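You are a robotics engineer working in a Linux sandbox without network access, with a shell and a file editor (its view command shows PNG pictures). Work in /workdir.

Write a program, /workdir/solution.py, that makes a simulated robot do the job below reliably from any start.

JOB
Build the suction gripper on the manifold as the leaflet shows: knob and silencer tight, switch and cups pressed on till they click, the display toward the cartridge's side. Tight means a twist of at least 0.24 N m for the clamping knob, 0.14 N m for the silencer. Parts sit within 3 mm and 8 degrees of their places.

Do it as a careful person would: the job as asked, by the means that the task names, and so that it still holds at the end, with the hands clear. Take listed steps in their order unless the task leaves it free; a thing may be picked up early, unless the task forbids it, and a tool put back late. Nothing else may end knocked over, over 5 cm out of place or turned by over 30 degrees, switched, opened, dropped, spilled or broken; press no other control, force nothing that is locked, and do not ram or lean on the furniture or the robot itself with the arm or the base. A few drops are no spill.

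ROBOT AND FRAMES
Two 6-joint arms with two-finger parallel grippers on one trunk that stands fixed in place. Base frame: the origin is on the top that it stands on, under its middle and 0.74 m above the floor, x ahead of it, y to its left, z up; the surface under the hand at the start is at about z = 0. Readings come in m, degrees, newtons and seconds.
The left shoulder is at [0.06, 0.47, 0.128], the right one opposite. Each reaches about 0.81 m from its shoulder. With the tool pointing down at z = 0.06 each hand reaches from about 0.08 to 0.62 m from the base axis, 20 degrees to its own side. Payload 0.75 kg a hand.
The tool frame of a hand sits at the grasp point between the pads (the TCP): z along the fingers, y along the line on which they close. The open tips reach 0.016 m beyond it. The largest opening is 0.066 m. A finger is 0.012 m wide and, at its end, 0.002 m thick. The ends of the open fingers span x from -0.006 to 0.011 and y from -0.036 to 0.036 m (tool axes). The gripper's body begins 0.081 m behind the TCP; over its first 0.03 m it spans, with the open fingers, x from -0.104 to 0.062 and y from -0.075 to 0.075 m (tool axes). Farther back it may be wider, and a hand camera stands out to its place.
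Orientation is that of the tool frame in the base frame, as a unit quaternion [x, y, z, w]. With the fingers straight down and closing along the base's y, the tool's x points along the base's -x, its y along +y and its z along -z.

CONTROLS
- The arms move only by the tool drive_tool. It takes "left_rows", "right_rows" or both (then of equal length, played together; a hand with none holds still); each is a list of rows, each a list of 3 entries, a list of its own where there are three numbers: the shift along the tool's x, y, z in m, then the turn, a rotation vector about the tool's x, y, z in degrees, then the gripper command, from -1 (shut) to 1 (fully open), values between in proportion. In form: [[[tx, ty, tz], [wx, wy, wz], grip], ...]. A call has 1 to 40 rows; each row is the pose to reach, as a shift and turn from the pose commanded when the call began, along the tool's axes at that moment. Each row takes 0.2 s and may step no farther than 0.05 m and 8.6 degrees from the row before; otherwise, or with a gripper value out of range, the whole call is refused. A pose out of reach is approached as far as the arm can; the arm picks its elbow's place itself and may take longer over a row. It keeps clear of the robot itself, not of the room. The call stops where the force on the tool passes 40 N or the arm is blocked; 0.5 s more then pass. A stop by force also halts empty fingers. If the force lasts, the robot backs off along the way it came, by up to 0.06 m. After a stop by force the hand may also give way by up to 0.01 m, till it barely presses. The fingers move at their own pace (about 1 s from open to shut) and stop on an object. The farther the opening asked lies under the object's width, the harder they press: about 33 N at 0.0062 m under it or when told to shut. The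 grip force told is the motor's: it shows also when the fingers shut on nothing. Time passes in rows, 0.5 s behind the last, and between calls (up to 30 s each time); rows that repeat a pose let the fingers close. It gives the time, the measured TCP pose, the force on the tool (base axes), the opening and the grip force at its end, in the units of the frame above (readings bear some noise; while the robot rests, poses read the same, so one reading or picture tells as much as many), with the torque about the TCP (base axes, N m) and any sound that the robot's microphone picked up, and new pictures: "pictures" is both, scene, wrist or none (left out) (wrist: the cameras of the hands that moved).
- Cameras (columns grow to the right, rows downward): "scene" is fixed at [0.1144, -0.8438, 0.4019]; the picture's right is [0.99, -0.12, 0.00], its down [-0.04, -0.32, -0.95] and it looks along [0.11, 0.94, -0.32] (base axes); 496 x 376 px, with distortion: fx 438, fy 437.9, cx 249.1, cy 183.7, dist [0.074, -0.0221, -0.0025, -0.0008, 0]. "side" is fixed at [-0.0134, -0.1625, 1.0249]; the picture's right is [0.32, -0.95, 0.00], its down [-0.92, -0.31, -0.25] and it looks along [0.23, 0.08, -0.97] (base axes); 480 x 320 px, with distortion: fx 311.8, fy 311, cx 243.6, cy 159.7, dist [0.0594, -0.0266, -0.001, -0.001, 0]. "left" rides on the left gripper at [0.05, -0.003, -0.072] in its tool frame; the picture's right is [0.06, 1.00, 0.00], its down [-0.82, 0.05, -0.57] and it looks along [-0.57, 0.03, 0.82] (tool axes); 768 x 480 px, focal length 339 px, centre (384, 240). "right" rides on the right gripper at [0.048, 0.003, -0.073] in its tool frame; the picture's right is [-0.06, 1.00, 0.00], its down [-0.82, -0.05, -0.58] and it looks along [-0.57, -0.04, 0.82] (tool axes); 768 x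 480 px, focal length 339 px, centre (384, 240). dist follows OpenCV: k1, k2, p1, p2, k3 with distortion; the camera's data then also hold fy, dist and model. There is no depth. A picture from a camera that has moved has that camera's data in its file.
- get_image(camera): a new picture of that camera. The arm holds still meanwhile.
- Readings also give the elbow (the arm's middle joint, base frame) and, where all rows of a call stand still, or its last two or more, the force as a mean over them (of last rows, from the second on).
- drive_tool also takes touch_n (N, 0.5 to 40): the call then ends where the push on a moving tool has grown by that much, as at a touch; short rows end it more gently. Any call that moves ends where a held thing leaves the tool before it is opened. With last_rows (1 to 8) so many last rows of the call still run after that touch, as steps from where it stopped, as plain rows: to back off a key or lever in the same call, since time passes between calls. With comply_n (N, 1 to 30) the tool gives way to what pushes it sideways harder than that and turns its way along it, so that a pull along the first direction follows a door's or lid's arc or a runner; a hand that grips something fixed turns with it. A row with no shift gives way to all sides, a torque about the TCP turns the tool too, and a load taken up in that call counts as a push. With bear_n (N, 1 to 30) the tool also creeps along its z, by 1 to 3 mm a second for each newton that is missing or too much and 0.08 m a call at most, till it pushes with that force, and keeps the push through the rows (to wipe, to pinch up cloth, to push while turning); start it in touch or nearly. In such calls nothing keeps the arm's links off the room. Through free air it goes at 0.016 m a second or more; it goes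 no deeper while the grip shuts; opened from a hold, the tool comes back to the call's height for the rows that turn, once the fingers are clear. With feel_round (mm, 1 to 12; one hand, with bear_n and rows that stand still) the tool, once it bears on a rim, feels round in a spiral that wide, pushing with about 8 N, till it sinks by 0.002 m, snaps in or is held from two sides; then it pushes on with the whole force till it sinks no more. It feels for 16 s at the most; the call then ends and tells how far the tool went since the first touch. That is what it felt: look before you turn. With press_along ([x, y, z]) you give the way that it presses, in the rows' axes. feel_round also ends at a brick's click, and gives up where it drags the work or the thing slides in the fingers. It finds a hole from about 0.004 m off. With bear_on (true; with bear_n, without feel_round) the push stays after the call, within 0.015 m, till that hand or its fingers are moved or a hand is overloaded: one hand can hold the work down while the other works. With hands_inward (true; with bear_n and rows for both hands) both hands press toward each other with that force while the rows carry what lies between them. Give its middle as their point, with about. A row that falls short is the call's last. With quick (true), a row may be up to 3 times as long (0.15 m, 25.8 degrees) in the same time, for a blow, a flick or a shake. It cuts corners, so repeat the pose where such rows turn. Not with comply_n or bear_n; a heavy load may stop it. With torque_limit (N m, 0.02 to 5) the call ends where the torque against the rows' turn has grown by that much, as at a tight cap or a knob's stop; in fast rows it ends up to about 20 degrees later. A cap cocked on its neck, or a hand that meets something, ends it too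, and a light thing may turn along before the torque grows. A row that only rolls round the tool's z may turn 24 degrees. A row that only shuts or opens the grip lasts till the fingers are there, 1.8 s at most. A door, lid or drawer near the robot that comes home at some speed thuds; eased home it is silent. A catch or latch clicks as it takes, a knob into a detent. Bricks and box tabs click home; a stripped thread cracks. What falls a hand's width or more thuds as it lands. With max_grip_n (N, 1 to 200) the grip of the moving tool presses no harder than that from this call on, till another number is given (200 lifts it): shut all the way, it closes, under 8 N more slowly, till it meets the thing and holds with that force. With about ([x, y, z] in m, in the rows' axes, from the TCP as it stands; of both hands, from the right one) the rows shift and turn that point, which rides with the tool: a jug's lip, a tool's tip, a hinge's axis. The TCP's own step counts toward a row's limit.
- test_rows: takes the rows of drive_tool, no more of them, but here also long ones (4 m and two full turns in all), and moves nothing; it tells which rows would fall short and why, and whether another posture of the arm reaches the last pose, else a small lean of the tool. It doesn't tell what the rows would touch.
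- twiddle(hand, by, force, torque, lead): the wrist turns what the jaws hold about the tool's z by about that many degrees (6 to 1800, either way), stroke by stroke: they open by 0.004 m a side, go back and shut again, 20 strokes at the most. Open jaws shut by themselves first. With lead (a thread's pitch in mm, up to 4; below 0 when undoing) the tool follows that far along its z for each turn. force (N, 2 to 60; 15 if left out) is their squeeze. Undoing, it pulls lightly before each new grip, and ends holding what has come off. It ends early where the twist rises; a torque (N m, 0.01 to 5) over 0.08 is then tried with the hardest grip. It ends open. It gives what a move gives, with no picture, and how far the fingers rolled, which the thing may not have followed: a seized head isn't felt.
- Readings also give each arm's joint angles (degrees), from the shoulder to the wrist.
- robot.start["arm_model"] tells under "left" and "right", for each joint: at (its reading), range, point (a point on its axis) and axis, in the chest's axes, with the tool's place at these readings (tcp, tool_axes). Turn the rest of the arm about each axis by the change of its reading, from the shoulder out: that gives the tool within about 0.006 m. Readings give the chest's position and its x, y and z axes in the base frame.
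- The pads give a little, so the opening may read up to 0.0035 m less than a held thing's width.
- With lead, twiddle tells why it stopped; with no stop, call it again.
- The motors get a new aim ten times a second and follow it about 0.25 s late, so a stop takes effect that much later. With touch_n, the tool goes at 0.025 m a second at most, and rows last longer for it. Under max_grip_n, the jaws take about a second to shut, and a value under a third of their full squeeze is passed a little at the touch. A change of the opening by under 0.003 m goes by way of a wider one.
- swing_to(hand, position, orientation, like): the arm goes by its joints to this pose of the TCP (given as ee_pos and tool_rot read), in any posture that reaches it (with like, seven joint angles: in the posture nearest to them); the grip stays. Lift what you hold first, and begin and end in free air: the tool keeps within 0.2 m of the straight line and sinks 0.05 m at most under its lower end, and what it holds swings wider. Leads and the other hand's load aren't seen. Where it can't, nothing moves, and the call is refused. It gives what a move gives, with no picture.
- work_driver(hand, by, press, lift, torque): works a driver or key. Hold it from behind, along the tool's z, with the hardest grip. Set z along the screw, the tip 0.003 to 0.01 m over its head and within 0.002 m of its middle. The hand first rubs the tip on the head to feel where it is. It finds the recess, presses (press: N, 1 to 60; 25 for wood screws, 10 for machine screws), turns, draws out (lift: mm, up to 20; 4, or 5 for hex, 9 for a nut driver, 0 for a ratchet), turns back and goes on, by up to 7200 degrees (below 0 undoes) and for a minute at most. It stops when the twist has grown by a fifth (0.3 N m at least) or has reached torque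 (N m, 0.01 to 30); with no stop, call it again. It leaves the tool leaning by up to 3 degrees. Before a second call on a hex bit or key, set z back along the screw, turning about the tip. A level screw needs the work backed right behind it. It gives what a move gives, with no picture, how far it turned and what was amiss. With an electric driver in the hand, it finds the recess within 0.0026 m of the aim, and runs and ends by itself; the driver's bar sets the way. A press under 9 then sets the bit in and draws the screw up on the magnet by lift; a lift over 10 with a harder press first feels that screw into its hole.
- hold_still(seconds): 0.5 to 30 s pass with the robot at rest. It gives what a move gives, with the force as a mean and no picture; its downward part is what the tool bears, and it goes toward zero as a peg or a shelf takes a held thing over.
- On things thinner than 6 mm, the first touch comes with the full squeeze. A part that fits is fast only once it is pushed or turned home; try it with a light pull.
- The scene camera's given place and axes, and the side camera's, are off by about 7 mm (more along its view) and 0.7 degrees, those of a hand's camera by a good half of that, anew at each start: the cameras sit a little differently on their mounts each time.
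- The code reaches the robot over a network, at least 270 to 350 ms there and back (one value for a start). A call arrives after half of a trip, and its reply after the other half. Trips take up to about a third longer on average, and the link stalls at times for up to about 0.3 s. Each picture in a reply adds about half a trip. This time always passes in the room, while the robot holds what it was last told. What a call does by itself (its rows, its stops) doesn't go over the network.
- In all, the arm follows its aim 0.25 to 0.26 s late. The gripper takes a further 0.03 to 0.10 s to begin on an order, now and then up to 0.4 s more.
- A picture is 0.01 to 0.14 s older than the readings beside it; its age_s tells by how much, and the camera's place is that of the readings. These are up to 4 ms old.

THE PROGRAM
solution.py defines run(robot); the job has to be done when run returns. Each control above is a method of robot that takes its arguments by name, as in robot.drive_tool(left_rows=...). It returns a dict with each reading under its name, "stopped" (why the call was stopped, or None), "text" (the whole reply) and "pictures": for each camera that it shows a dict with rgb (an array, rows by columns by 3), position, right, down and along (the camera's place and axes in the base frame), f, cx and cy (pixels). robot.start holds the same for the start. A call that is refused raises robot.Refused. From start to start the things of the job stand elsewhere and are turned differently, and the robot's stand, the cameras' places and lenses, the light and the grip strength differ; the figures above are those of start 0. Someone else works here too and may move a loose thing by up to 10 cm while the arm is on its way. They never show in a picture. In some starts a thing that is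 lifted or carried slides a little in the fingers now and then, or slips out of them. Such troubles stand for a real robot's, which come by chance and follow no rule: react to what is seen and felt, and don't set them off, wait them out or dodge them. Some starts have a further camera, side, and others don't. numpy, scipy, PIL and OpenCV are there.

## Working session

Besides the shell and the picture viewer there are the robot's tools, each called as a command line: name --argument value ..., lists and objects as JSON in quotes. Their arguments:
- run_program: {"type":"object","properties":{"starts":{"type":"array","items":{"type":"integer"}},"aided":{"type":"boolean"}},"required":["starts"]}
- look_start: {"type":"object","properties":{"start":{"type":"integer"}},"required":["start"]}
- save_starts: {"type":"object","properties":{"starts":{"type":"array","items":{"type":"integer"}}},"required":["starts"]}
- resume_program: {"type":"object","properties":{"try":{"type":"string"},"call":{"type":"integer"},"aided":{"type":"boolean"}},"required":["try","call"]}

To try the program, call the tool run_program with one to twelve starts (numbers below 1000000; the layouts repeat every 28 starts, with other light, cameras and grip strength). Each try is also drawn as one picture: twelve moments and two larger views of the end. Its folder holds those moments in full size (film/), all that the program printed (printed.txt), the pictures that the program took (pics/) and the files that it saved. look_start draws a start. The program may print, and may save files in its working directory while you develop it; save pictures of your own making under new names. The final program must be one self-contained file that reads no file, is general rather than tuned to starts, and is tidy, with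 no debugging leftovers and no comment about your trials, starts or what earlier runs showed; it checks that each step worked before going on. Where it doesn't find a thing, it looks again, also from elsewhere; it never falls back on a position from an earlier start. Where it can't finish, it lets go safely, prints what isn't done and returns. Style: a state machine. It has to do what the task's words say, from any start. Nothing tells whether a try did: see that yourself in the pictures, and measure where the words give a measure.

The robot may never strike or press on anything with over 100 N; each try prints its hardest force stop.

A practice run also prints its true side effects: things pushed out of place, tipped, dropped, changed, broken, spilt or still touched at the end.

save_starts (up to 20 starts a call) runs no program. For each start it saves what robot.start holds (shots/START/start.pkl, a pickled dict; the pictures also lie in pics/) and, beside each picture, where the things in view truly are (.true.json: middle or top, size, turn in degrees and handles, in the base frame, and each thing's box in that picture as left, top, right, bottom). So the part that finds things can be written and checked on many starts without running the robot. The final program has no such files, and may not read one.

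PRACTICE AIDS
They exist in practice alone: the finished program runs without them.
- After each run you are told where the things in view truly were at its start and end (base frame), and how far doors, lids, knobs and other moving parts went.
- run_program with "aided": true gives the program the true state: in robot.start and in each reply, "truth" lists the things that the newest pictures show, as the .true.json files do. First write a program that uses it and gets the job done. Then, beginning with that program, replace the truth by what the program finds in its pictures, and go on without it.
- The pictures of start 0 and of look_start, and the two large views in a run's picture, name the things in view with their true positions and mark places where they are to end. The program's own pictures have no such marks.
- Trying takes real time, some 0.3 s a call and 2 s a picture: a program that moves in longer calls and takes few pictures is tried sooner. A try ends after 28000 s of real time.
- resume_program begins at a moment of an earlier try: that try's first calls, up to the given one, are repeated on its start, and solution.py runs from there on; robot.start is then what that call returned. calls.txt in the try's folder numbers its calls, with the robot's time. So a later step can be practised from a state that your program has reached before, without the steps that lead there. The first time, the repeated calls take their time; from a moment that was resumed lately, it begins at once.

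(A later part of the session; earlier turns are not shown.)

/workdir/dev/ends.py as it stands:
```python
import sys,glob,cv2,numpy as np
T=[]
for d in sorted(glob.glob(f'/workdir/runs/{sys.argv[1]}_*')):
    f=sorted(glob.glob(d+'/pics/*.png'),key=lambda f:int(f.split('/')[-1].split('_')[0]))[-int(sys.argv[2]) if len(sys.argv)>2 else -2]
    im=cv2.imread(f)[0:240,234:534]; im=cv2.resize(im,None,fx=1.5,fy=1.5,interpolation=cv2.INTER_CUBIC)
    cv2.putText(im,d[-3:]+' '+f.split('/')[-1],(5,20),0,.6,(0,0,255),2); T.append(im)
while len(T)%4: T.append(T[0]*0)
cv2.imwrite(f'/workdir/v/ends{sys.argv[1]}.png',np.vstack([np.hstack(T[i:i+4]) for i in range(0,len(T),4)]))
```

```bash
cd /workdir && sed -n 120,200p src/p2_shapes.py; cat dev/rep.py; sed -n 1,200p dev/harness.py | cut -c1-220
```

```text
def switch_shape():
    """The display faces -x."""
    x, y, z = (-13.6, 13.6), (-11.6, 11.6), (10.2, 43)
    edges = [rectangle_edges(x, y, level, 2.5) for level in z] + [ring_edges(5, 0.7)]
    edges += [line_edges((a, b, z[0]), (a, b, z[1]), 2.5) for a in x for b in y]
    return Shape([box(x, y, z, WHITE)], edges, [(0, z[0], 5, 5, YELLOW)])


def turned_shape(sections, rims):
    return Shape(edges=[ring_edges(*rim) for rim in rims], sections=sections)


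def finger_shape(sign):
    """A finger in the tool frame, for an opening of zero."""
    blade = [(8, 0, 16.2), (8, 1.8, 16.2), (-1.6, 0, 16), (-1.6, 1.8, 16), (19.5, 5.3, -38),
             (19, 26, -38), (-21, 5.3, -38), (-21, 24, -38)]
    root = itertools.product((-30, 26.5), (5.3, 28), (-39, -81))
    return Shape([Piece(np.array(list(corners)) * (1, sign, 1), DARK) for corners in (blade, root)])


TOP, PORT, HOLE, BORE = 58.0, 53.0, 68.0, 39.3
MANIFOLD = manifold_shape()
FINGERS = {sign: finger_shape(sign) for sign in (1, -1)}


# ---------------------------------------------------------------- parts


class Kind:
    """A kind of part. Its origin is the middle of the end that goes in first; z leads out.

    seats:  where such parts belong, in the manifold's frame
    depth:  how far a part travels from the first touch to its seat
    pinch:  the point that the fingers take between them
    sides:  from which headings the hand may take it, with the width there
    spins:  the turns about z that make no difference
    rests:  the tilts and rolls in which it can rest or lean, the usual one first
    lean:   the pitch of the hand against the part that suits best
    swing:  the largest such pitch
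    insets: how far the fingertips may reach past the pinch
    spares: holds that only serve to move it: how far below the pinch, the width there, the
            roll toward a hold from end to end, and the least and largest pitch
    """

    def __init__(self, name, shape, seats, depth, pinch, sides, rests, spins=range(0, 360, 15),
                 lean=10.0, swing=180.0, insets=(8, 4, 1.5), spares=(), force=0.0, torque=0.0,
                 clicks=False):
        self.name, self.shape, self.seats, self.depth = name, shape, seats, depth
        self.force, self.torque, self.clicks = force, torque, clicks
        self.pinch = np.array(pinch, float)
        self.spins = np.array([turn(z=spin) for spin in spins])
        self.is_round = len(spins) > 4
        self.rests = [self.resting(*rest) for rest in rests]
        self.lies = np.array([turn(z=yaw) @ rest for rest in self.rests[:4]
                              for yaw in range(0, 360, 15)
                              if abs(rest[2, 2]) < 0.99 or yaw < min(180, 360 / len(spins))])
        pitches = np.arange(-swing, swing + 1, 7.5)
        holds = [(yaw, pitch, 0, 0, width) for yaw, width in sides.items() for pitch in pitches]
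        holds += [(0, pitch, either, drop, width) for drop, width, roll, least, most in spares
                  for either in {roll, -roll} for pitch in pitches if least <= abs(pitch) <= most]
        grasps = [(*hold, inset) for hold in holds for inset in insets]
        self.grasps = np.array([
            shift(*self.pinch - Z_AXIS * drop) @ turn(x=roll) @ tool_pose((0, 0, 0), yaw, pitch)
            @ shift(x=0 if torque else -2, z=inset - 16)
            for yaw, pitch, roll, drop, _, inset in grasps])
        yaws, self.pitches, self.rolls, drops, self.widths, insets = np.array(grasps).T
        self.grasp_costs = (8 - insets) / 8 + (insets < 4) + (drops > 0) + 5 * (self.rolls != 0)
        self.mount_costs = ((self.pitches - lean) / 25) ** 2 + (yaws != 0) * 0.5
        if torque:
            self.mount_costs = np.select([self.pitches == 0, self.pitches == 7.5], [0, 8], np.inf)
        self.mount_costs[(insets < 0) | (drops > 0)] = np.inf

    def resting(self, tilt, roll=0.0):
        pose = turn(y=tilt) @ turn(z=roll) @ shift(*-self.shape.middle)
        return shift(z=-apply(pose, self.shape.corners)[:, 2].min()) @ pose


HOLES = [shift(*heading(angle) * HOLE + Z_AXIS * (TOP + 12)) for angle in (45, -45, 135, -135)]
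CARTRIDGE = Kind(
import sys,glob,re
for d in sorted(glob.glob(f'/workdir/runs/{sys.argv[1]}*'),key=lambda d:int(d.split('start')[1])):
    try: T=open(d+'/dbg.txt').read().splitlines()
    except Exception: print(d,'no dbg'); continue
    ok=[l for l in T if 'TRUTH' in l]
    print(d.split('/')[-1],'layout',int(d.split('start')[1])%28,'mounted',len(ok),'moves',sum('PLAN' in l for l in T),'surveys',sum('STATE survey' in l for l in T),T[-1][:60])
    st=''
    for i,l in enumerate(T):
        if 'STATE' in l: st=' '.join(l.split()[3:5])
        if 'SETBACK' in l: print('   ',l.replace('SETBACK ','')[:90],'<'+st+'>',re.sub(r'.*hand\): ','',T[i-1])[:60] if '>>' in T[i-1] else '')
        elif 'TIGHT' in l and len(sys.argv)>2: print('   ',l[:130])
        elif re.search('Error|crack|thud|REFUSED',l) or ('>>' in l and 'stopped in' in l and 'torque grew' not in l and 'SETBACK' not in T[i+1]): print('   !',st,l[:60],'..',l[-70:])
        elif 'TRUTH' in l:
            v=list(map(float,l.split('[')[2].split(']')[0].split()))
            if max(map(abs,v))>1.5 or ('switch' in l and abs(float(l.split('yaw')[1].split()[0])+90)>3): print('   ?',l[:90])
import re, pickle as _pk, time as _time, traceback as _tb
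np.set_printoptions(precision=2, suppress=True, linewidth=220)
_S = {'log': None, 'notes': None, 'txt': None, 't': 0, 't0': _time.time()}
class _Log:
    def __init__(s, robot):
        s._r = robot; s.start = robot.start; s.Refused = robot.Refused; s._f = open('log.pkl', 'wb'); s._n = -1; s.truth = robot.start.get('truth')
        s._put('start', {}, robot.start)
    def _put(s, name, kw, r):
        q = dict(r); s._n += 1; _S['t'] = r.get('time', _S['t']); s.truth = r.get('truth') or s.truth
        q['pictures'] = {c: {**{k: v for k, v in p.items() if k != 'rgb'}, 'png': cv2.imencode('.png', p['rgb'])[1]} for c, p in (r.get('pictures') or {}).items()}
        _pk.dump((s._n, name, kw, q), s._f); s._f.flush()
        ex = [l for l in r['text'].split('\n') if not re.match(r'(time|left_|right_|chest|left joints|right joints|taken|every row|stops so far)', l)]
        if ex: say('   >>', name, ' | '.join(ex)[:330])
    def __getattr__(s, name):
        fn = getattr(s._r, name)
        def call(**kw):
            try: r = fn(**kw)
            except s.Refused as e: say('REFUSED', name, e); raise
            s._put(name, kw, r); return r
        return call
def say(*a):
    if _S['txt']: print('[%d %.0fs]' % (_S['log']._n if _S['log'] else 0, _S['t']), *[round(float(x), 2) if isinstance(x, (float, np.floating)) else x for x in a], file=_S['txt'], flush=True)
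def note(kind, **kw):
    if _S['notes']: _pk.dump((_S['log']._n, kind, kw), _S['notes']); _S['notes'].flush()
def true_things(word): return [t for t in (_S['log'].truth or []) if word in t['name'] and 'holder' not in t['name']] if _S['log'] else []
def _wrap(fn):
    def run(robot):
        _S['txt'] = open('dbg.txt', 'w'); _S['notes'] = open('notes.pkl', 'wb'); _S['log'] = _Log(robot); _S['t0'] = _time.time()
        try: fn(_S['log'])
        except Exception: say(_tb.format_exc()[-900:]); print(_tb.format_exc()[-200:])
        say('real', _time.time() - _S['t0'], 'cpu', _time.process_time())
    return run
import io as _io, zlib as _zl
class _P(_pk.Pickler):
    def persistent_id(s, o):
        if isinstance(o, Kind): return ('k', KINDS.index(o))
        if isinstance(o, (_Log, View)): return ('robot', 0)
        if isinstance(o, type) and o in (Job, Arm, Kinematics, Scene, Planner, Calibration, Thing, Move, Shape, Piece): return ('g', o.__name__)
class _U(_pk.Unpickler):
    def persistent_load(s, p): return KINDS[p[1]] if p[0] == 'k' else globals()[p[1]] if p[0] == 'g' else _S['log']
def checkpoint(job, state):
    job.__dict__.pop('first', None)
    say('STATE', state.__name__, job.move and job.move.kind.name)
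    b = _io.BytesIO(); _P(b).dump(job); note('state', name=state.__name__, job=_zl.compress(b.getvalue(), 1))
def thaw(blob): return _U(_io.BytesIO(_zl.decompress(blob))).load()
def _offset(scene):
    m = np.round((scene.manifold[:2, 3] - (30, 0)) / 50) * 50 + (30, 0)
    return shift(*m) @ inverse(scene.manifold)
def TRUE_COMPARE(scene):
    say('THINGS', ' '.join('%s(%.0f,%.0f,%.0f|%.0f)' % (t.kind.name[:3], *apply(_offset(scene), t.middle), angle_between(t.pose[:3, 2], Z_AXIS)) for t in scene.loose()), 'missing', [k.name for k in scene.missing()])
def TRUE_REPORT(scene, thing):
    T = true_things(thing.kind.name)
    if not T: return
    pose = _offset(scene) @ (scene.seat(thing.kind, thing.seat) if thing.seat is not None else thing.pose); mid = apply(pose, thing.kind.shape.middle)
    t = min(T, key=lambda t: length(np.array(t['centre']) * 1000 - mid))
    say('TRUTH' if thing.seat is not None else '  truth', thing.kind.name, (np.array(t['centre']) * 1000 - mid).round(1), 'yaw', t['yaw'], 'tilt', t.get('tilt', 0), 'mine', angle_between(pose[:3, 2], Z_AXIS))
```

```bash
cd /workdir && cmp solution.py snap/final044.py && echo same; grep swing_to runs/044_start299/calls.txt | awk '{printf "%s@%s ", $1, $2}'
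```

```text
same
2@2.5 5@7.9 29@57.8 52@107.3 72@153.8 90@222.7 117@271.2 148@327.0 172@372.0 189@399.7 192@406.0 233@477.0 265@531.8 290@577.0 322@629.0 389@770.1 417@822.6 497@980.5 501@989.3 507@1001.7 536@1056.7 566@1109.5 582@1135.8 593@1162.9 634@1231.1 649@1267.2 684@1333.8 712@1384.7 755@1458.5 783@1506.8 809@1553.1 836@1597.1 
```

run_program --starts '[304,305,306,307,308,309,310,311,312,313,314,315]'

```text
start 304: the program ran to its end; ended at 1495 s after 759 calls; force stops 0; side effects: none; picture: runs/045_start304/film.png
truly, at the start (base frame, m): ejector cartridge middle [0.267, 0.191, 0.01], turned 60.0 degrees; cross plate middle [0.423, 0.351, 0.006], turned 15.0 degrees; spring plunger middle [0.46, -0.046, 0.025], turned 56.0 degrees; spring plunger middle [0.145, -0.227, 0.025], turned -151.0 degrees; spring plunger middle [0.451, 0.188, 0.025], turned 126.0 degrees; spring plunger middle [0.246, 0.116, 0.025], turned 52.0 degrees; clamping knob middle [0.125, 0.263, 0.014], turned 76.0 degrees; silencer middle [0.141, 0.352, 0.033], turned -83.0 degrees; vacuum switch middle [0.059, 0.221, 0.022], turned 165.0 degrees; suction cup middle [0.363, 0.056, 0.013], turned -98.0 degrees; suction cup middle [0.275, 0.021, 0.013], turned 83.0 degrees; suction cup middle [0.09, 0.135, 0.013], turned -27.0 degrees; suction cup middle [0.313, -0.273, 0.013], turned 178.0 degrees; plunger holder middle [0.34, -0.09, 0.008], turned -90.0 degrees; fittings holder middle [0.24, 0.385, 0.012], turned -90.0 degrees; leaflet middle [0.639, 0.071, 0.133], turned -92.0 degrees
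truly, at the end (base frame, m): ejector cartridge middle [0.36, 0.15, 0.039], turned -90.0 degrees; cross plate middle [0.38, 0.15, 0.064], turned -45.0 degrees; spring plunger middle [0.332, 0.198, 0.082], turned 58.0 degrees; spring plunger middle [0.332, 0.102, 0.082], turned 167.0 degrees; spring plunger middle [0.428, 0.198, 0.082], turned 113.0 degrees; spring plunger middle [0.428, 0.102, 0.082], turned 98.0 degrees; clamping knob middle [0.38, 0.15, 0.084], turned 109.0 degrees; silencer middle [0.38, 0.097, 0.083], turned 144.0 degrees; vacuum switch middle [0.38, 0.203, 0.071], turned -90.0 degrees; suction cup middle [0.332, 0.198, 0.112], turned 144.0 degrees; suction cup middle [0.428, 0.102, 0.112], turned 100.0 degrees; suction cup middle [0.428, 0.198, 0.112], turned 34.0 degrees; suction cup middle [0.332, 0.102, 0.112], turned -151.0 degrees; fittings holder middle [0.24, 0.385, 0.012], turned -90.0 degrees; plunger holder middle [0.34, -0.09, 0.008], turned -90.0 degrees
Setback: the knob is not where it was.

start 305: the program ran to its end; ended at 1482 s after 782 calls; force stops 0; side effects: none; picture: runs/045_start305/film.png
truly, at the start (base frame, m): ejector cartridge middle [0.425, 0.163, 0.01], turned 32.0 degrees; cross plate middle [0.442, 0.265, 0.006], turned -76.0 degrees; spring plunger middle [0.47, -0.199, 0.025], turned 154.0 degrees; spring plunger middle [0.274, -0.099, 0.025], turned -17.0 degrees; spring plunger middle [0.531, 0.088, 0.025], turned 151.0 degrees; spring plunger middle [0.413, -0.212, 0.025], turned 145.0 degrees; clamping knob middle [0.497, -0.066, 0.014], turned 11.0 degrees; silencer middle [0.158, 0.126, 0.033], turned 47.0 degrees; vacuum switch middle [0.152, 0.378, 0.022], turned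 119.0 degrees; suction cup middle [0.207, -0.157, 0.013], turned -135.0 degrees; suction cup middle [0.212, 0.083, 0.013], turned -172.0 degrees; suction cup middle [0.24, -0.337, 0.013], turned 150.0 degrees; suction cup middle [0.524, -0.144, 0.013], turned -99.0 degrees; fittings holder middle [0.24, 0.285, 0.012], turned -90.0 degrees; plunger holder middle [0.34, -0.19, 0.008], turned -90.0 degrees; leaflet middle [0.662, 0.151, 0.133], turned -90.0 degrees
truly, at the end (base frame, m): ejector cartridge middle [0.36, 0.05, 0.039], turned -90.0 degrees; cross plate middle [0.38, 0.05, 0.064], turned -136.0 degrees; spring plunger middle [0.427, 0.001, 0.082], turned 138.0 degrees; spring plunger middle [0.429, 0.097, 0.082], turned 10.0 degrees; spring plunger middle [0.332, 0.098, 0.082], turned 180.0 degrees; spring plunger middle [0.331, 0.002, 0.082], turned 146.0 degrees; clamping knob middle [0.38, 0.05, 0.084], turned 54.0 degrees; silencer middle [0.38, -0.003, 0.083], turned 33.0 degrees; vacuum switch middle [0.38, 0.103, 0.071], turned -90.0 degrees; suction cup middle [0.332, 0.098, 0.112], turned -105.0 degrees; suction cup middle [0.429, 0.097, 0.112], turned -144.0 degrees; suction cup middle [0.331, 0.002, 0.112], turned 133.0 degrees; suction cup middle [0.427, 0.001, 0.112], turned -86.0 degrees; fittings holder middle [0.24, 0.285, 0.012], turned -90.0 degrees; plunger holder middle [0.34, -0.19, 0.008], turned -90.0 degrees
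Setback: the cross plate is not where it was.

start 306: the program ran to its end; ended at 1290 s after 678 calls; force stops 0; side effects: none; picture: runs/045_start306/film.png
truly, at the start (base frame, m): ejector cartridge middle [0.228, 0.305, 0.01], turned 106.0 degrees; cross plate middle [0.494, 0.459, 0.006], turned 95.0 degrees; spring plunger middle [0.173, 0.036, 0.025], turned -126.0 degrees; spring plunger middle [0.334, -0.263, 0.025], turned 87.0 degrees; spring plunger middle [0.46, 0.046, 0.025], turned 94.0 degrees; spring plunger middle [0.151, 0.087, 0.025], turned 136.0 degrees; clamping knob middle [0.317, 0.241, 0.014], turned -167.0 degrees; silencer middle [0.267, 0.151, 0.033], turned -165.0 degrees; vacuum switch middle [0.364, 0.471, 0.022], turned -5.0 degrees; suction cup middle [0.396, 0.059, 0.013], turned -76.0 degrees; suction cup middle [0.116, -0.133, 0.013], turned -178.0 degrees; suction cup middle [0.403, -0.013, 0.013], turned -176.0 degrees; suction cup middle [0.4, -0.088, 0.013], turned -174.0 degrees; plunger holder middle [0.34, -0.09, 0.008], turned -90.0 degrees; leaflet middle [0.607, 0.062, 0.133], turned -86.0 degrees; fittings holder middle [0.176, 0.398, 0.012], turned -84.0 degrees
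truly, at the end (base frame, m): ejector cartridge middle [0.36, 0.15, 0.039], turned -90.0 degrees; cross plate middle [0.38, 0.15, 0.064], turned 44.0 degrees; spring plunger middle [0.427, 0.101, 0.082], turned -69.0 degrees; spring plunger middle [0.331, 0.102, 0.082], turned 100.0 degrees; spring plunger middle [0.332, 0.198, 0.082], turned 151.0 degrees; spring plunger middle [0.428, 0.197, 0.082], turned -179.0 degrees; clamping knob middle [0.38, 0.15, 0.084], turned 176.0 degrees; silencer middle [0.38, 0.097, 0.083], turned -163.0 degrees; vacuum switch middle [0.38, 0.203, 0.071], turned -90.0 degrees; suction cup middle [0.428, 0.197, 0.112], turned -32.0 degrees; suction cup middle [0.427, 0.101, 0.112], turned -118.0 degrees; suction cup middle [0.332, 0.198, 0.112], turned 139.0 degrees; suction cup middle [0.331, 0.102, 0.112], turned -172.0 degrees; fittings holder middle [0.176, 0.398, 0.012], turned -84.0 degrees; plunger holder middle [0.34, -0.09, 0.008], turned -90.0 degrees

start 307: the program ran to its end; ended at 1317 s after 706 calls; force stops 0; side effects: none; picture: runs/045_start307/film.png
truly, at the start (base frame, m): ejector cartridge middle [0.333, 0.34, 0.01], turned -46.0 degrees; cross plate middle [0.419, 0.33, 0.006], turned -175.0 degrees; spring plunger middle [0.265, -0.195, 0.025], turned 124.0 degrees; spring plunger middle [0.466, 0.142, 0.025], turned 168.0 degrees; spring plunger middle [0.105, -0.186, 0.025], turned 14.0 degrees; spring plunger middle [0.289, -0.108, 0.025], turned 159.0 degrees; clamping knob middle [0.179, -0.038, 0.014], turned -27.0 degrees; silencer middle [0.16, 0.251, 0.033], turned -176.0 degrees; vacuum switch middle [0.327, 0.187, 0.022], turned 161.0 degrees; suction cup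 middle [0.426, -0.095, 0.013], turned -70.0 degrees; suction cup middle [0.068, -0.314, 0.013], turned -41.0 degrees; suction cup middle [0.207, 0.065, 0.013], turned -163.0 degrees; suction cup middle [0.286, -0.39, 0.013], turned 177.0 degrees; plunger holder middle [0.34, -0.19, 0.008], turned -90.0 degrees; fittings holder middle [0.243, 0.332, 0.012], turned -93.0 degrees; leaflet middle [0.643, 0.028, 0.133], turned -95.0 degrees
truly, at the end (base frame, m): ejector cartridge middle [0.36, 0.05, 0.039], turned 90.0 degrees; cross plate middle [0.38, 0.05, 0.064], turned 135.0 degrees; spring plunger middle [0.332, 0.099, 0.082], turned 124.0 degrees; spring plunger middle [0.428, 0.098, 0.082], turned -146.0 degrees; spring plunger middle [0.332, 0.002, 0.082], turned -31.0 degrees; spring plunger middle [0.428, 0.002, 0.082], turned 113.0 degrees; clamping knob middle [0.38, 0.05, 0.084], turned -64.0 degrees; silencer middle [0.38, -0.003, 0.083], turned 132.0 degrees; vacuum switch middle [0.38, 0.103, 0.071], turned -90.0 degrees; suction cup middle [0.428, 0.002, 0.112], turned -56.0 degrees; suction cup middle [0.332, 0.002, 0.112], turned 18.0 degrees; suction cup middle [0.428, 0.098, 0.112], turned -118.0 degrees; suction cup middle [0.332, 0.099, 0.112], turned 162.0 degrees; fittings holder middle [0.243, 0.332, 0.012], turned -93.0 degrees; plunger holder middle [0.34, -0.19, 0.008], turned -90.0 degrees

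start 308: the program ran to its end; ended at 1411 s after 730 calls; force stops 0; side effects: none; picture: runs/045_start308/film.png
truly, at the start (base frame, m): ejector cartridge middle [0.282, 0.19, 0.01], turned 74.0 degrees; cross plate middle [0.368, 0.269, 0.006], turned -20.0 degrees; spring plunger middle [0.187, -0.094, 0.025], turned -108.0 degrees; spring plunger middle [0.241, -0.284, 0.025], turned 173.0 degrees; spring plunger middle [0.379, -0.309, 0.025], turned -121.0 degrees; spring plunger middle [0.11, -0.068, 0.025], turned 43.0 degrees; clamping knob middle [0.192, -0.329, 0.014], turned -107.0 degrees; silencer middle [0.325, 0.131, 0.033], turned 67.0 degrees; vacuum switch middle [0.175, 0.36, 0.014], turned -7.0 degrees; suction cup middle [0.401, 0.004, 0.013], turned -135.0 degrees; suction cup middle [0.1, 0.083, 0.013], turned 19.0 degrees; suction cup middle [0.247, -0.109, 0.013], turned -89.0 degrees; suction cup middle [0.417, -0.096, 0.013], turned -95.0 degrees; plunger holder middle [0.29, -0.24, 0.008], turned -90.0 degrees; fittings holder middle [0.192, 0.24, 0.012], turned -102.0 degrees
truly, at the end (base frame, m): ejector cartridge middle [0.31, 0.0, 0.039], turned -90.0 degrees; cross plate middle [0.33, 0.0, 0.064], turned -45.0 degrees; spring plunger middle [0.378, 0.049, 0.082], turned -79.0 degrees; spring plunger middle [0.282, -0.048, 0.082], turned 158.0 degrees; spring plunger middle [0.378, -0.048, 0.082], turned -121.0 degrees; spring plunger middle [0.282, 0.049, 0.082], turned 28.0 degrees; clamping knob middle [0.33, 0.0, 0.084], turned 91.0 degrees; silencer middle [0.33, -0.053, 0.083], turned 22.0 degrees; vacuum switch middle [0.33, 0.053, 0.071], turned -92.0 degrees; suction cup middle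 [0.378, 0.049, 0.112], turned 151.0 degrees; suction cup middle [0.282, 0.049, 0.112], turned 35.0 degrees; suction cup middle [0.378, -0.048, 0.112], turned -120.0 degrees; suction cup middle [0.282, -0.048, 0.112], turned -156.0 degrees; plunger holder middle [0.29, -0.24, 0.008], turned -90.0 degrees; fittings holder middle [0.192, 0.24, 0.012], turned -102.0 degrees

start 309: the program ran to its end; ended at 1469 s after 783 calls; force stops 0; side effects: none; picture: runs/045_start309/film.png
truly, at the start (base frame, m): ejector cartridge middle [0.122, 0.206, 0.01], turned 25.0 degrees; cross plate middle [0.4, 0.314, 0.006], turned 94.0 degrees; spring plunger middle [0.254, -0.039, 0.025], turned -171.0 degrees; spring plunger middle [0.467, 0.181, 0.025], turned 133.0 degrees; spring plunger middle [0.455, 0.009, 0.025], turned 122.0 degrees; spring plunger middle [0.412, -0.037, 0.025], turned -85.0 degrees; clamping knob middle [0.161, -0.13, 0.014], turned -98.0 degrees; silencer middle [0.483, 0.057, 0.033], turned 71.0 degrees; vacuum switch middle [0.303, 0.07, 0.012], turned 21.0 degrees; suction cup middle [0.193, -0.301, 0.013], turned 148.0 degrees; suction cup middle [0.392, 0.139, 0.013], turned 148.0 degrees; suction cup middle [0.138, 0.074, 0.013], turned 74.0 degrees; suction cup middle [0.462, -0.128, 0.013], turned -5.0 degrees; plunger holder middle [0.34, -0.19, 0.008], turned -90.0 degrees; leaflet middle [0.616, 0.05, 0.133], turned -89.0 degrees; fittings holder middle [0.24, 0.285, 0.012], turned -90.0 degrees
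truly, at the end (base frame, m): ejector cartridge middle [0.359, 0.05, 0.039], turned -90.0 degrees; cross plate middle [0.38, 0.05, 0.064], turned 44.0 degrees; spring plunger middle [0.427, 0.001, 0.082], turned 144.0 degrees; spring plunger middle [0.332, 0.098, 0.082], turned 87.0 degrees; spring plunger middle [0.428, 0.097, 0.082], turned 76.0 degrees; spring plunger middle [0.331, 0.002, 0.082], turned -145.0 degrees; clamping knob middle [0.38, 0.05, 0.084], turned -92.0 degrees; silencer middle [0.38, -0.003, 0.083], turned 42.0 degrees; vacuum switch middle [0.38, 0.103, 0.071], turned -90.0 degrees; suction cup middle [0.331, 0.002, 0.112], turned 179.0 degrees; suction cup middle [0.428, 0.097, 0.112], turned -172.0 degrees; suction cup middle [0.332, 0.098, 0.112], turned 90.0 degrees; suction cup middle [0.427, 0.001, 0.112], turned -5.0 degrees; fittings holder middle [0.24, 0.285, 0.012], turned -90.0 degrees; plunger holder middle [0.34, -0.19, 0.008], turned -90.0 degrees

start 310: the program ran to its end; ended at 1271 s after 698 calls; force stops 0; side effects: none; picture: runs/045_start310/film.png
truly, at the start (base frame, m): ejector cartridge middle [0.246, 0.332, 0.017], turned 81.0 degrees; cross plate middle [0.46, 0.344, 0.006], turned 78.0 degrees; spring plunger middle [0.251, 0.086, 0.025], turned 67.0 degrees; spring plunger middle [0.144, 0.202, 0.025], turned -128.0 degrees; spring plunger middle [0.107, -0.303, 0.025], turned -46.0 degrees; spring plunger middle [0.424, -0.119, 0.025], turned -152.0 degrees; clamping knob middle [0.089, 0.101, 0.014], turned -176.0 degrees; silencer middle [0.282, 0.485, 0.033], turned -41.0 degrees; vacuum switch middle [0.114, 0.026, 0.022], turned -95.0 degrees; suction cup middle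 [0.422, 0.21, 0.013], turned -17.0 degrees; suction cup middle [0.245, -0.286, 0.013], turned -131.0 degrees; suction cup middle [0.193, 0.044, 0.013], turned 49.0 degrees; suction cup middle [0.221, -0.161, 0.013], turned -59.0 degrees; fittings holder middle [0.177, 0.325, 0.012], turned -77.0 degrees; plunger holder middle [0.29, -0.14, 0.008], turned -90.0 degrees
truly, at the end (base frame, m): ejector cartridge middle [0.31, 0.1, 0.039], turned -90.0 degrees; cross plate middle [0.33, 0.1, 0.064], turned 45.0 degrees; spring plunger middle [0.379, 0.052, 0.082], turned 155.0 degrees; spring plunger middle [0.378, 0.148, 0.082], turned -99.0 degrees; spring plunger middle [0.282, 0.052, 0.082], turned 29.0 degrees; spring plunger middle [0.282, 0.148, 0.082], turned -123.0 degrees; clamping knob middle [0.33, 0.1, 0.084], turned -179.0 degrees; silencer middle [0.33, 0.047, 0.083], turned -102.0 degrees; vacuum switch middle [0.33, 0.153, 0.071], turned -91.0 degrees; suction cup middle [0.282, 0.052, 0.112], turned 28.0 degrees; suction cup middle [0.379, 0.052, 0.112], turned -131.0 degrees; suction cup middle [0.378, 0.148, 0.112], turned 78.0 degrees; suction cup middle [0.282, 0.148, 0.112], turned -44.0 degrees; fittings holder middle [0.177, 0.325, 0.012], turned -77.0 degrees; plunger holder middle [0.29, -0.14, 0.008], turned -90.0 degrees
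Setback: the knob is not where it was.

start 311: the program ran to its end; ended at 1536 s after 909 calls; force stops 0; side effects: none; picture: runs/045_start311/film.png
truly, at the start (base frame, m): ejector cartridge middle [0.237, 0.282, 0.01], turned 13.0 degrees; cross plate middle [0.454, 0.175, 0.006], turned 175.0 degrees; spring plunger middle [0.296, -0.138, 0.025], turned -16.0 degrees; spring plunger middle [0.522, 0.028, 0.025], turned -15.0 degrees; spring plunger middle [0.492, -0.045, 0.025], turned -35.0 degrees; spring plunger middle [0.478, -0.221, 0.025], turned 151.0 degrees; clamping knob middle [0.134, -0.051, 0.014], turned -114.0 degrees; silencer middle [0.416, 0.336, 0.033], turned 120.0 degrees; vacuum switch middle [0.221, 0.125, 0.022], turned -171.0 degrees; suction cup middle [0.17, -0.318, 0.013], turned -115.0 degrees; suction cup middle [0.365, 0.013, 0.013], turned 22.0 degrees; suction cup middle [0.463, -0.117, 0.013], turned 23.0 degrees; suction cup middle [0.31, -0.396, 0.013], turned -73.0 degrees; plunger holder middle [0.39, -0.24, 0.008], turned -90.0 degrees; fittings holder middle [0.297, 0.212, 0.012], turned -93.0 degrees; leaflet middle [0.698, -0.023, 0.133], turned -89.0 degrees
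truly, at the end (base frame, m): ejector cartridge middle [0.41, 0.0, 0.039], turned -91.0 degrees; cross plate middle [0.43, 0.0, 0.064], turned 137.0 degrees; spring plunger middle [0.48, -0.046, 0.082], turned -58.0 degrees; spring plunger middle [0.38, 0.047, 0.082], turned -28.0 degrees; spring plunger middle [0.476, 0.05, 0.082], turned 74.0 degrees; spring plunger middle [0.384, -0.05, 0.082], turned 154.0 degrees; clamping knob middle [0.43, 0.0, 0.084], turned -71.0 degrees; silencer middle [0.43, -0.053, 0.083], turned 72.0 degrees; vacuum switch middle [0.43, 0.053, 0.071], turned -90.0 degrees; suction cup middle [0.384, -0.05, 0.112], turned -8.0 degrees; suction cup middle [0.476, 0.05, 0.112], turned -22.0 degrees; suction cup middle [0.38, 0.047, 0.112], turned 26.0 degrees; suction cup middle [0.48, -0.046, 0.112], turned -39.0 degrees; plunger holder middle [0.39, -0.24, 0.008], turned -90.0 degrees; fittings holder middle [0.299, 0.211, 0.012], turned -94.0 degrees

start 312: the program ran to its end; ended at 1258 s after 670 calls; force stops 0; side effects: none; picture: runs/045_start312/film.png
truly, at the start (base frame, m): ejector cartridge middle [0.28, 0.152, 0.01], turned 102.0 degrees; cross plate middle [0.301, 0.327, 0.006], turned -87.0 degrees; spring plunger middle [0.163, -0.084, 0.025], turned 118.0 degrees; spring plunger middle [0.105, 0.086, 0.025], turned 12.0 degrees; spring plunger middle [0.053, -0.148, 0.025], turned 55.0 degrees; spring plunger middle [0.313, -0.347, 0.025], turned 112.0 degrees; clamping knob middle [0.022, -0.219, 0.014], turned 19.0 degrees; silencer middle [0.047, 0.143, 0.033], turned 18.0 degrees; vacuum switch middle [0.007, 0.283, 0.022], turned 94.0 degrees; suction cup middle [0.2, 0.14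, 0.013], turned 132.0 degrees; suction cup middle [0.106, 0.144, 0.013], turned 162.0 degrees; suction cup middle [0.213, 0.022, 0.013], turned 83.0 degrees; suction cup middle [0.372, -0.154, 0.013], turned -92.0 degrees; plunger holder middle [0.24, -0.19, 0.008], turned -90.0 degrees; leaflet middle [0.556, 0.07, 0.133], turned -87.0 degrees; fittings holder middle [0.14, 0.285, 0.012], turned -90.0 degrees
truly, at the end (base frame, m): ejector cartridge middle [0.26, 0.05, 0.039], turned -90.0 degrees; cross plate middle [0.28, 0.05, 0.064], turned -136.0 degrees; spring plunger middle [0.328, 0.098, 0.082], turned 148.0 degrees; spring plunger middle [0.232, 0.099, 0.082], turned 42.0 degrees; spring plunger middle [0.232, 0.002, 0.082], turned -6.0 degrees; spring plunger middle [0.328, 0.001, 0.082], turned 110.0 degrees; clamping knob middle [0.28, 0.05, 0.084], turned -25.0 degrees; silencer middle [0.28, -0.003, 0.083], turned 63.0 degrees; vacuum switch middle [0.28, 0.103, 0.071], turned -90.0 degrees; suction cup middle [0.328, 0.098, 0.112], turned 132.0 degrees; suction cup middle [0.232, 0.099, 0.112], turned 176.0 degrees; suction cup middle [0.328, 0.001, 0.112], turned 126.0 degrees; suction cup middle [0.232, 0.002, 0.112], turned -77.0 degrees; fittings holder middle [0.14, 0.285, 0.012], turned -90.0 degrees; plunger holder middle [0.24, -0.19, 0.008], turned -90.0 degrees
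Setback: the cup is not where it was.

start 313: the program ran to its end; ended at 1603 s after 921 calls; force stops 0; side effects: none; picture: runs/045_start313/film.png
truly, at the start (base frame, m): ejector cartridge middle [0.338, 0.304, 0.01], turned 152.0 degrees; cross plate middle [0.435, 0.274, 0.006], turned 100.0 degrees; spring plunger middle [0.094, -0.225, 0.025], turned -163.0 degrees; spring plunger middle [0.362, -0.007, 0.025], turned -27.0 degrees; spring plunger middle [0.472, -0.398, 0.025], turned 78.0 degrees; spring plunger middle [0.327, -0.171, 0.025], turned 93.0 degrees; clamping knob middle [0.254, 0.037, 0.014], turned -8.0 degrees; silencer middle [0.258, -0.022, 0.033], turned 38.0 degrees; vacuum switch middle [0.194, 0.126, 0.012], turned 81.0 degrees; suction cup middle [0.496, -0.295, 0.013], turned -158.0 degrees; suction cup middle [0.148, -0.011, 0.013], turned 171.0 degrees; suction cup middle [0.118, -0.287, 0.013], turned -29.0 degrees; suction cup middle [0.22, -0.263, 0.013], turned 76.0 degrees; plunger holder middle [0.39, -0.24, 0.008], turned -90.0 degrees; fittings holder middle [0.253, 0.246, 0.012], turned -101.0 degrees; leaflet middle [0.696, 0.068, 0.133], turned -87.0 degrees
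truly, at the end (base frame, m): ejector cartridge middle [0.41, 0.0, 0.039], turned 90.0 degrees; cross plate middle [0.43, 0.0, 0.064], turned 45.0 degrees; spring plunger middle [0.381, 0.048, 0.082], turned 167.0 degrees; spring plunger middle [0.478, 0.048, 0.082], turned 95.0 degrees; spring plunger middle [0.478, -0.048, 0.082], turned 75.0 degrees; spring plunger middle [0.382, -0.048, 0.082], turned 79.0 degrees; clamping knob middle [0.43, 0.0, 0.084], turned 14.0 degrees; silencer middle [0.43, -0.053, 0.083], turned -4.0 degrees; vacuum switch middle [0.43, 0.053, 0.071], turned -90.0 degrees; suction cup middle [0.478, -0.048, 0.112], turned -144.0 degrees; suction cup middle [0.478, 0.048, 0.112], turned -158.0 degrees; suction cup middle [0.382, -0.048, 0.112], turned -13.0 degrees; suction cup middle [0.381, 0.048, 0.112], turned 77.0 degrees; plunger holder middle [0.39, -0.24, 0.008], turned -90.0 degrees; fittings holder middle [0.253, 0.246, 0.012], turned -101.0 degrees
Setback: the switch is not where it was.

start 314: the program ran to its end; ended at 1443 s after 806 calls; force stops 0; side effects: none; picture: runs/045_start314/film.png
truly, at the start (base frame, m): ejector cartridge middle [0.307, 0.195, 0.01], turned -78.0 degrees; cross plate middle [0.374, 0.369, 0.006], turned 178.0 degrees; spring plunger middle [0.482, -0.007, 0.025], turned -9.0 degrees; spring plunger middle [0.385, 0.136, 0.025], turned 52.0 degrees; spring plunger middle [0.265, -0.029, 0.025], turned -102.0 degrees; spring plunger middle [0.164, -0.242, 0.025], turned 26.0 degrees; clamping knob middle [0.099, 0.074, 0.014], turned -50.0 degrees; silencer middle [0.43, 0.227, 0.033], turned -6.0 degrees; vacuum switch middle [0.274, 0.092, 0.022],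 turned 6.0 degrees; suction cup middle [0.171, -0.186, 0.013], turned -128.0 degrees; suction cup middle [0.499, -0.107, 0.013], turned 121.0 degrees; suction cup middle [0.453, -0.197, 0.013], turned -86.0 degrees; suction cup middle [0.273, -0.301, 0.013], turned 14.0 degrees; plunger holder middle [0.34, -0.19, 0.008], turned -90.0 degrees; fittings holder middle [0.231, 0.288, 0.012], turned -90.0 degrees; leaflet middle [0.651, 0.106, 0.133], turned -91.0 degrees
truly, at the end (base frame, m): ejector cartridge middle [0.36, 0.05, 0.039], turned -90.0 degrees; cross plate middle [0.38, 0.05, 0.064], turned 135.0 degrees; spring plunger middle [0.333, 0.002, 0.082], turned -69.0 degrees; spring plunger middle [0.428, 0.098, 0.082], turned 99.0 degrees; spring plunger middle [0.429, 0.002, 0.082], turned -146.0 degrees; spring plunger middle [0.332, 0.098, 0.082], turned 71.0 degrees; clamping knob middle [0.38, 0.05, 0.084], turned -148.0 degrees; silencer middle [0.38, -0.003, 0.083], turned -49.0 degrees; vacuum switch middle [0.38, 0.103, 0.071], turned -91.0 degrees; suction cup middle [0.428, 0.098, 0.112], turned -99.0 degrees; suction cup middle [0.332, 0.098, 0.112], turned 136.0 degrees; suction cup middle [0.429, 0.002, 0.112], turned -65.0 degrees; suction cup middle [0.333, 0.002, 0.112], turned 30.0 degrees; fittings holder middle [0.231, 0.288, 0.012], turned -90.0 degrees; plunger holder middle [0.34, -0.19, 0.008], turned -90.0 degrees
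Setback: the switch did not find its way in.
Setback: the cup is not where it was.

start 315: the program ran to its end; ended at 1327 s after 726 calls; force stops 0; side effects: none; picture: runs/045_start315/film.png
truly, at the start (base frame, m): ejector cartridge middle [0.1, 0.11, 0.01], turned 120.0 degrees; cross plate middle [0.378, 0.254, 0.006], turned -97.0 degrees; spring plunger middle [0.398, -0.032, 0.025], turned -45.0 degrees; spring plunger middle [0.392, -0.087, 0.025], turned 13.0 degrees; spring plunger middle [0.265, -0.003, 0.025], turned 150.0 degrees; spring plunger middle [0.357, -0.094, 0.025], turned 170.0 degrees; clamping knob middle [0.104, 0.189, 0.014], turned 89.0 degrees; silencer middle [0.254, -0.052, 0.033], turned -91.0 degrees; vacuum switch middle [0.306, 0.397, 0.022], turned -59.0 degrees; suction cup middle [0.418, -0.161, 0.013], turned -25.0 degrees; suction cup middle [0.001, -0.222, 0.013], turned 11.0 degrees; suction cup middle [0.162, -0.156, 0.013], turned 147.0 degrees; suction cup middle [0.129, -0.264, 0.013], turned 167.0 degrees; plunger holder middle [0.29, -0.24, 0.008], turned -90.0 degrees; fittings holder middle [0.19, 0.235, 0.012], turned -90.0 degrees; leaflet middle [0.586, -0.08, 0.133], turned -92.0 degrees
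truly, at the end (base frame, m): ejector cartridge middle [0.31, 0.0, 0.039], turned -90.0 degrees; cross plate middle [0.33, 0.0, 0.064], turned -136.0 degrees; spring plunger middle [0.378, -0.048, 0.082], turned -31.0 degrees; spring plunger middle [0.283, 0.049, 0.082], turned -62.0 degrees; spring plunger middle [0.379, 0.047, 0.082], turned 104.0 degrees; spring plunger middle [0.281, -0.047, 0.082], turned 125.0 degrees; clamping knob middle [0.33, 0.0, 0.084], turned 77.0 degrees; silencer middle [0.33, -0.053, 0.083], turned -72.0 degrees; vacuum switch middle [0.33, 0.053, 0.071], turned -90.0 degrees; suction cup middle [0.283, 0.049, 0.112], turned 20.0 degrees; suction cup middle [0.378, -0.048, 0.112], turned -51.0 degrees; suction cup middle [0.379, 0.047, 0.112], turned 132.0 degrees; suction cup middle [0.281, -0.047, 0.112], turned 120.0 degrees; plunger holder middle [0.29, -0.24, 0.008], turned -90.0 degrees; fittings holder middle [0.19, 0.235, 0.012], turned -90.0 degrees
```

```bash
cd /workdir; python3 dev/ends.py 045; cmp solution.py snap/final044.py && echo same; for d in runs/044_* runs/045_*; do echo "$d: $(cut -c1-70 $d/printed.txt | sort | uniq -c | tr '\n' '|')"; done; grep -n -E "dbg|open\(|pickle|truth|imwrite|imread" solution.py; head -14 solution.py; awk 'length>100' solution.py | wc -l
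```

```text
same
runs/044_start292:       2 Setback: the switch did not find its way in.|
runs/044_start293:       1 Setback: the plunger did not find its way in.|      2 Setback: the switch did not find its way in.|
runs/044_start294: 
runs/044_start295: 
runs/044_start296: 
runs/044_start297: 
runs/044_start298: 
runs/044_start299:       1 Setback: stopped in row 1 (left hand): the force on the tool passed it|      1 Setback: stopped in row 11 (right hand): the held thing left the tool;|      1 Setback: stopped in row 3 (left hand): the force on the tool passed it|      1 Setback: the plunger is not where it was.|
runs/044_start300: 
runs/044_start301:       1 Setback: stopped in row 8 (left hand): the held thing left the tool; t|
runs/044_start302:       1 Setback: the cup is not where it was.|      1 Setback: the knob did not get tight.|      2 Setback: the switch did not find its way in.|
runs/044_start303:       1 Setback: the cup is not where it was.|
runs/045_start304:       1 Setback: the knob is not where it was.|
runs/045_start305:       1 Setback: the cross plate is not where it was.|
runs/045_start306: 
runs/045_start307: 
runs/045_start308: 
runs/045_start309: 
runs/045_start310:       1 Setback: the knob is not where it was.|
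runs/045_start311: 
runs/045_start312:       1 Setback: the cup is not where it was.|
runs/045_start313:       1 Setback: the switch is not where it was.|
runs/045_start314:       1 Setback: the cup is not where it was.|      1 Setback: the switch did not find its way in.|
runs/045_start315: 
"""Builds the suction gripper on its manifold, in the order of the leaflet.

The hand cameras survey the table. Pictures of the manifold and of the fingers calibrate
both arms. A state machine then takes each part through: look, plan, pick, carry, mount,
check. Lengths are in mm, angles in degrees, and poses are 4 x 4 matrices.
"""
import functools
import itertools

import cv2
import numpy as np
from scipy.spatial import ConvexHull
from scipy.spatial.transform import Rotation

0
```

View /workdir/v/ends045.png

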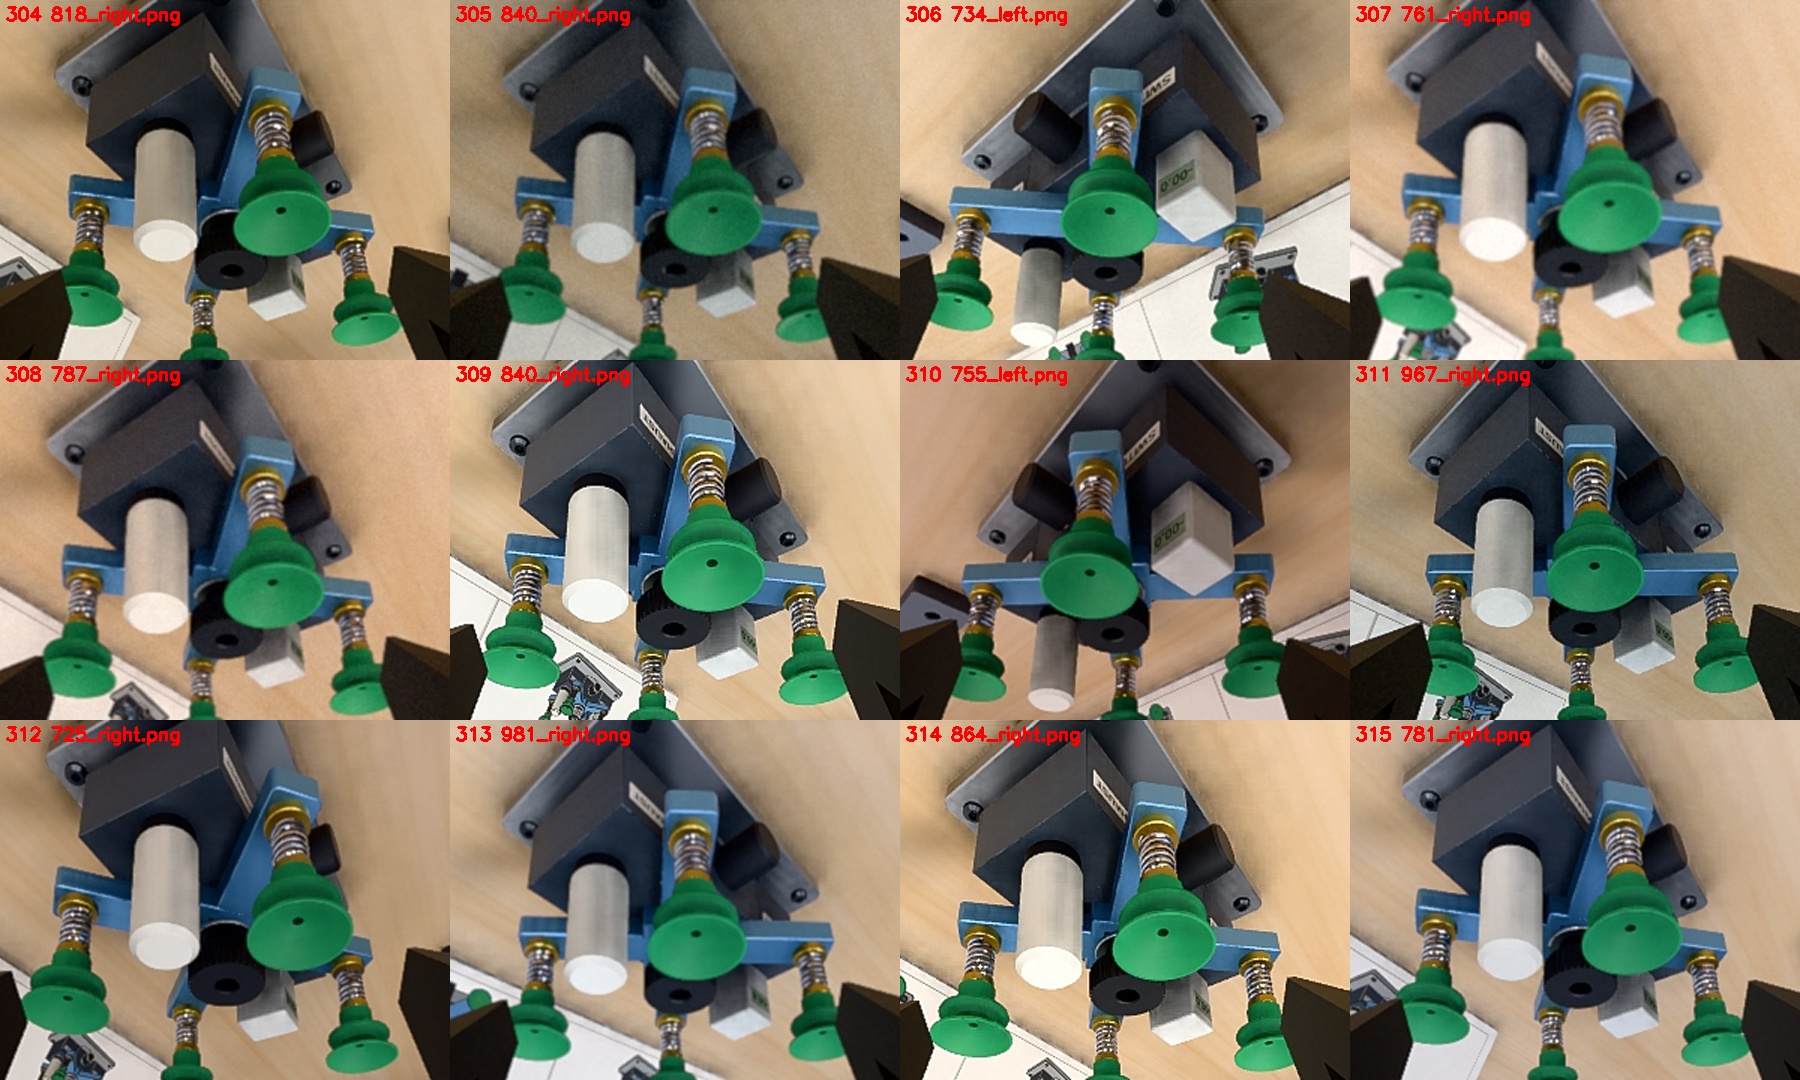

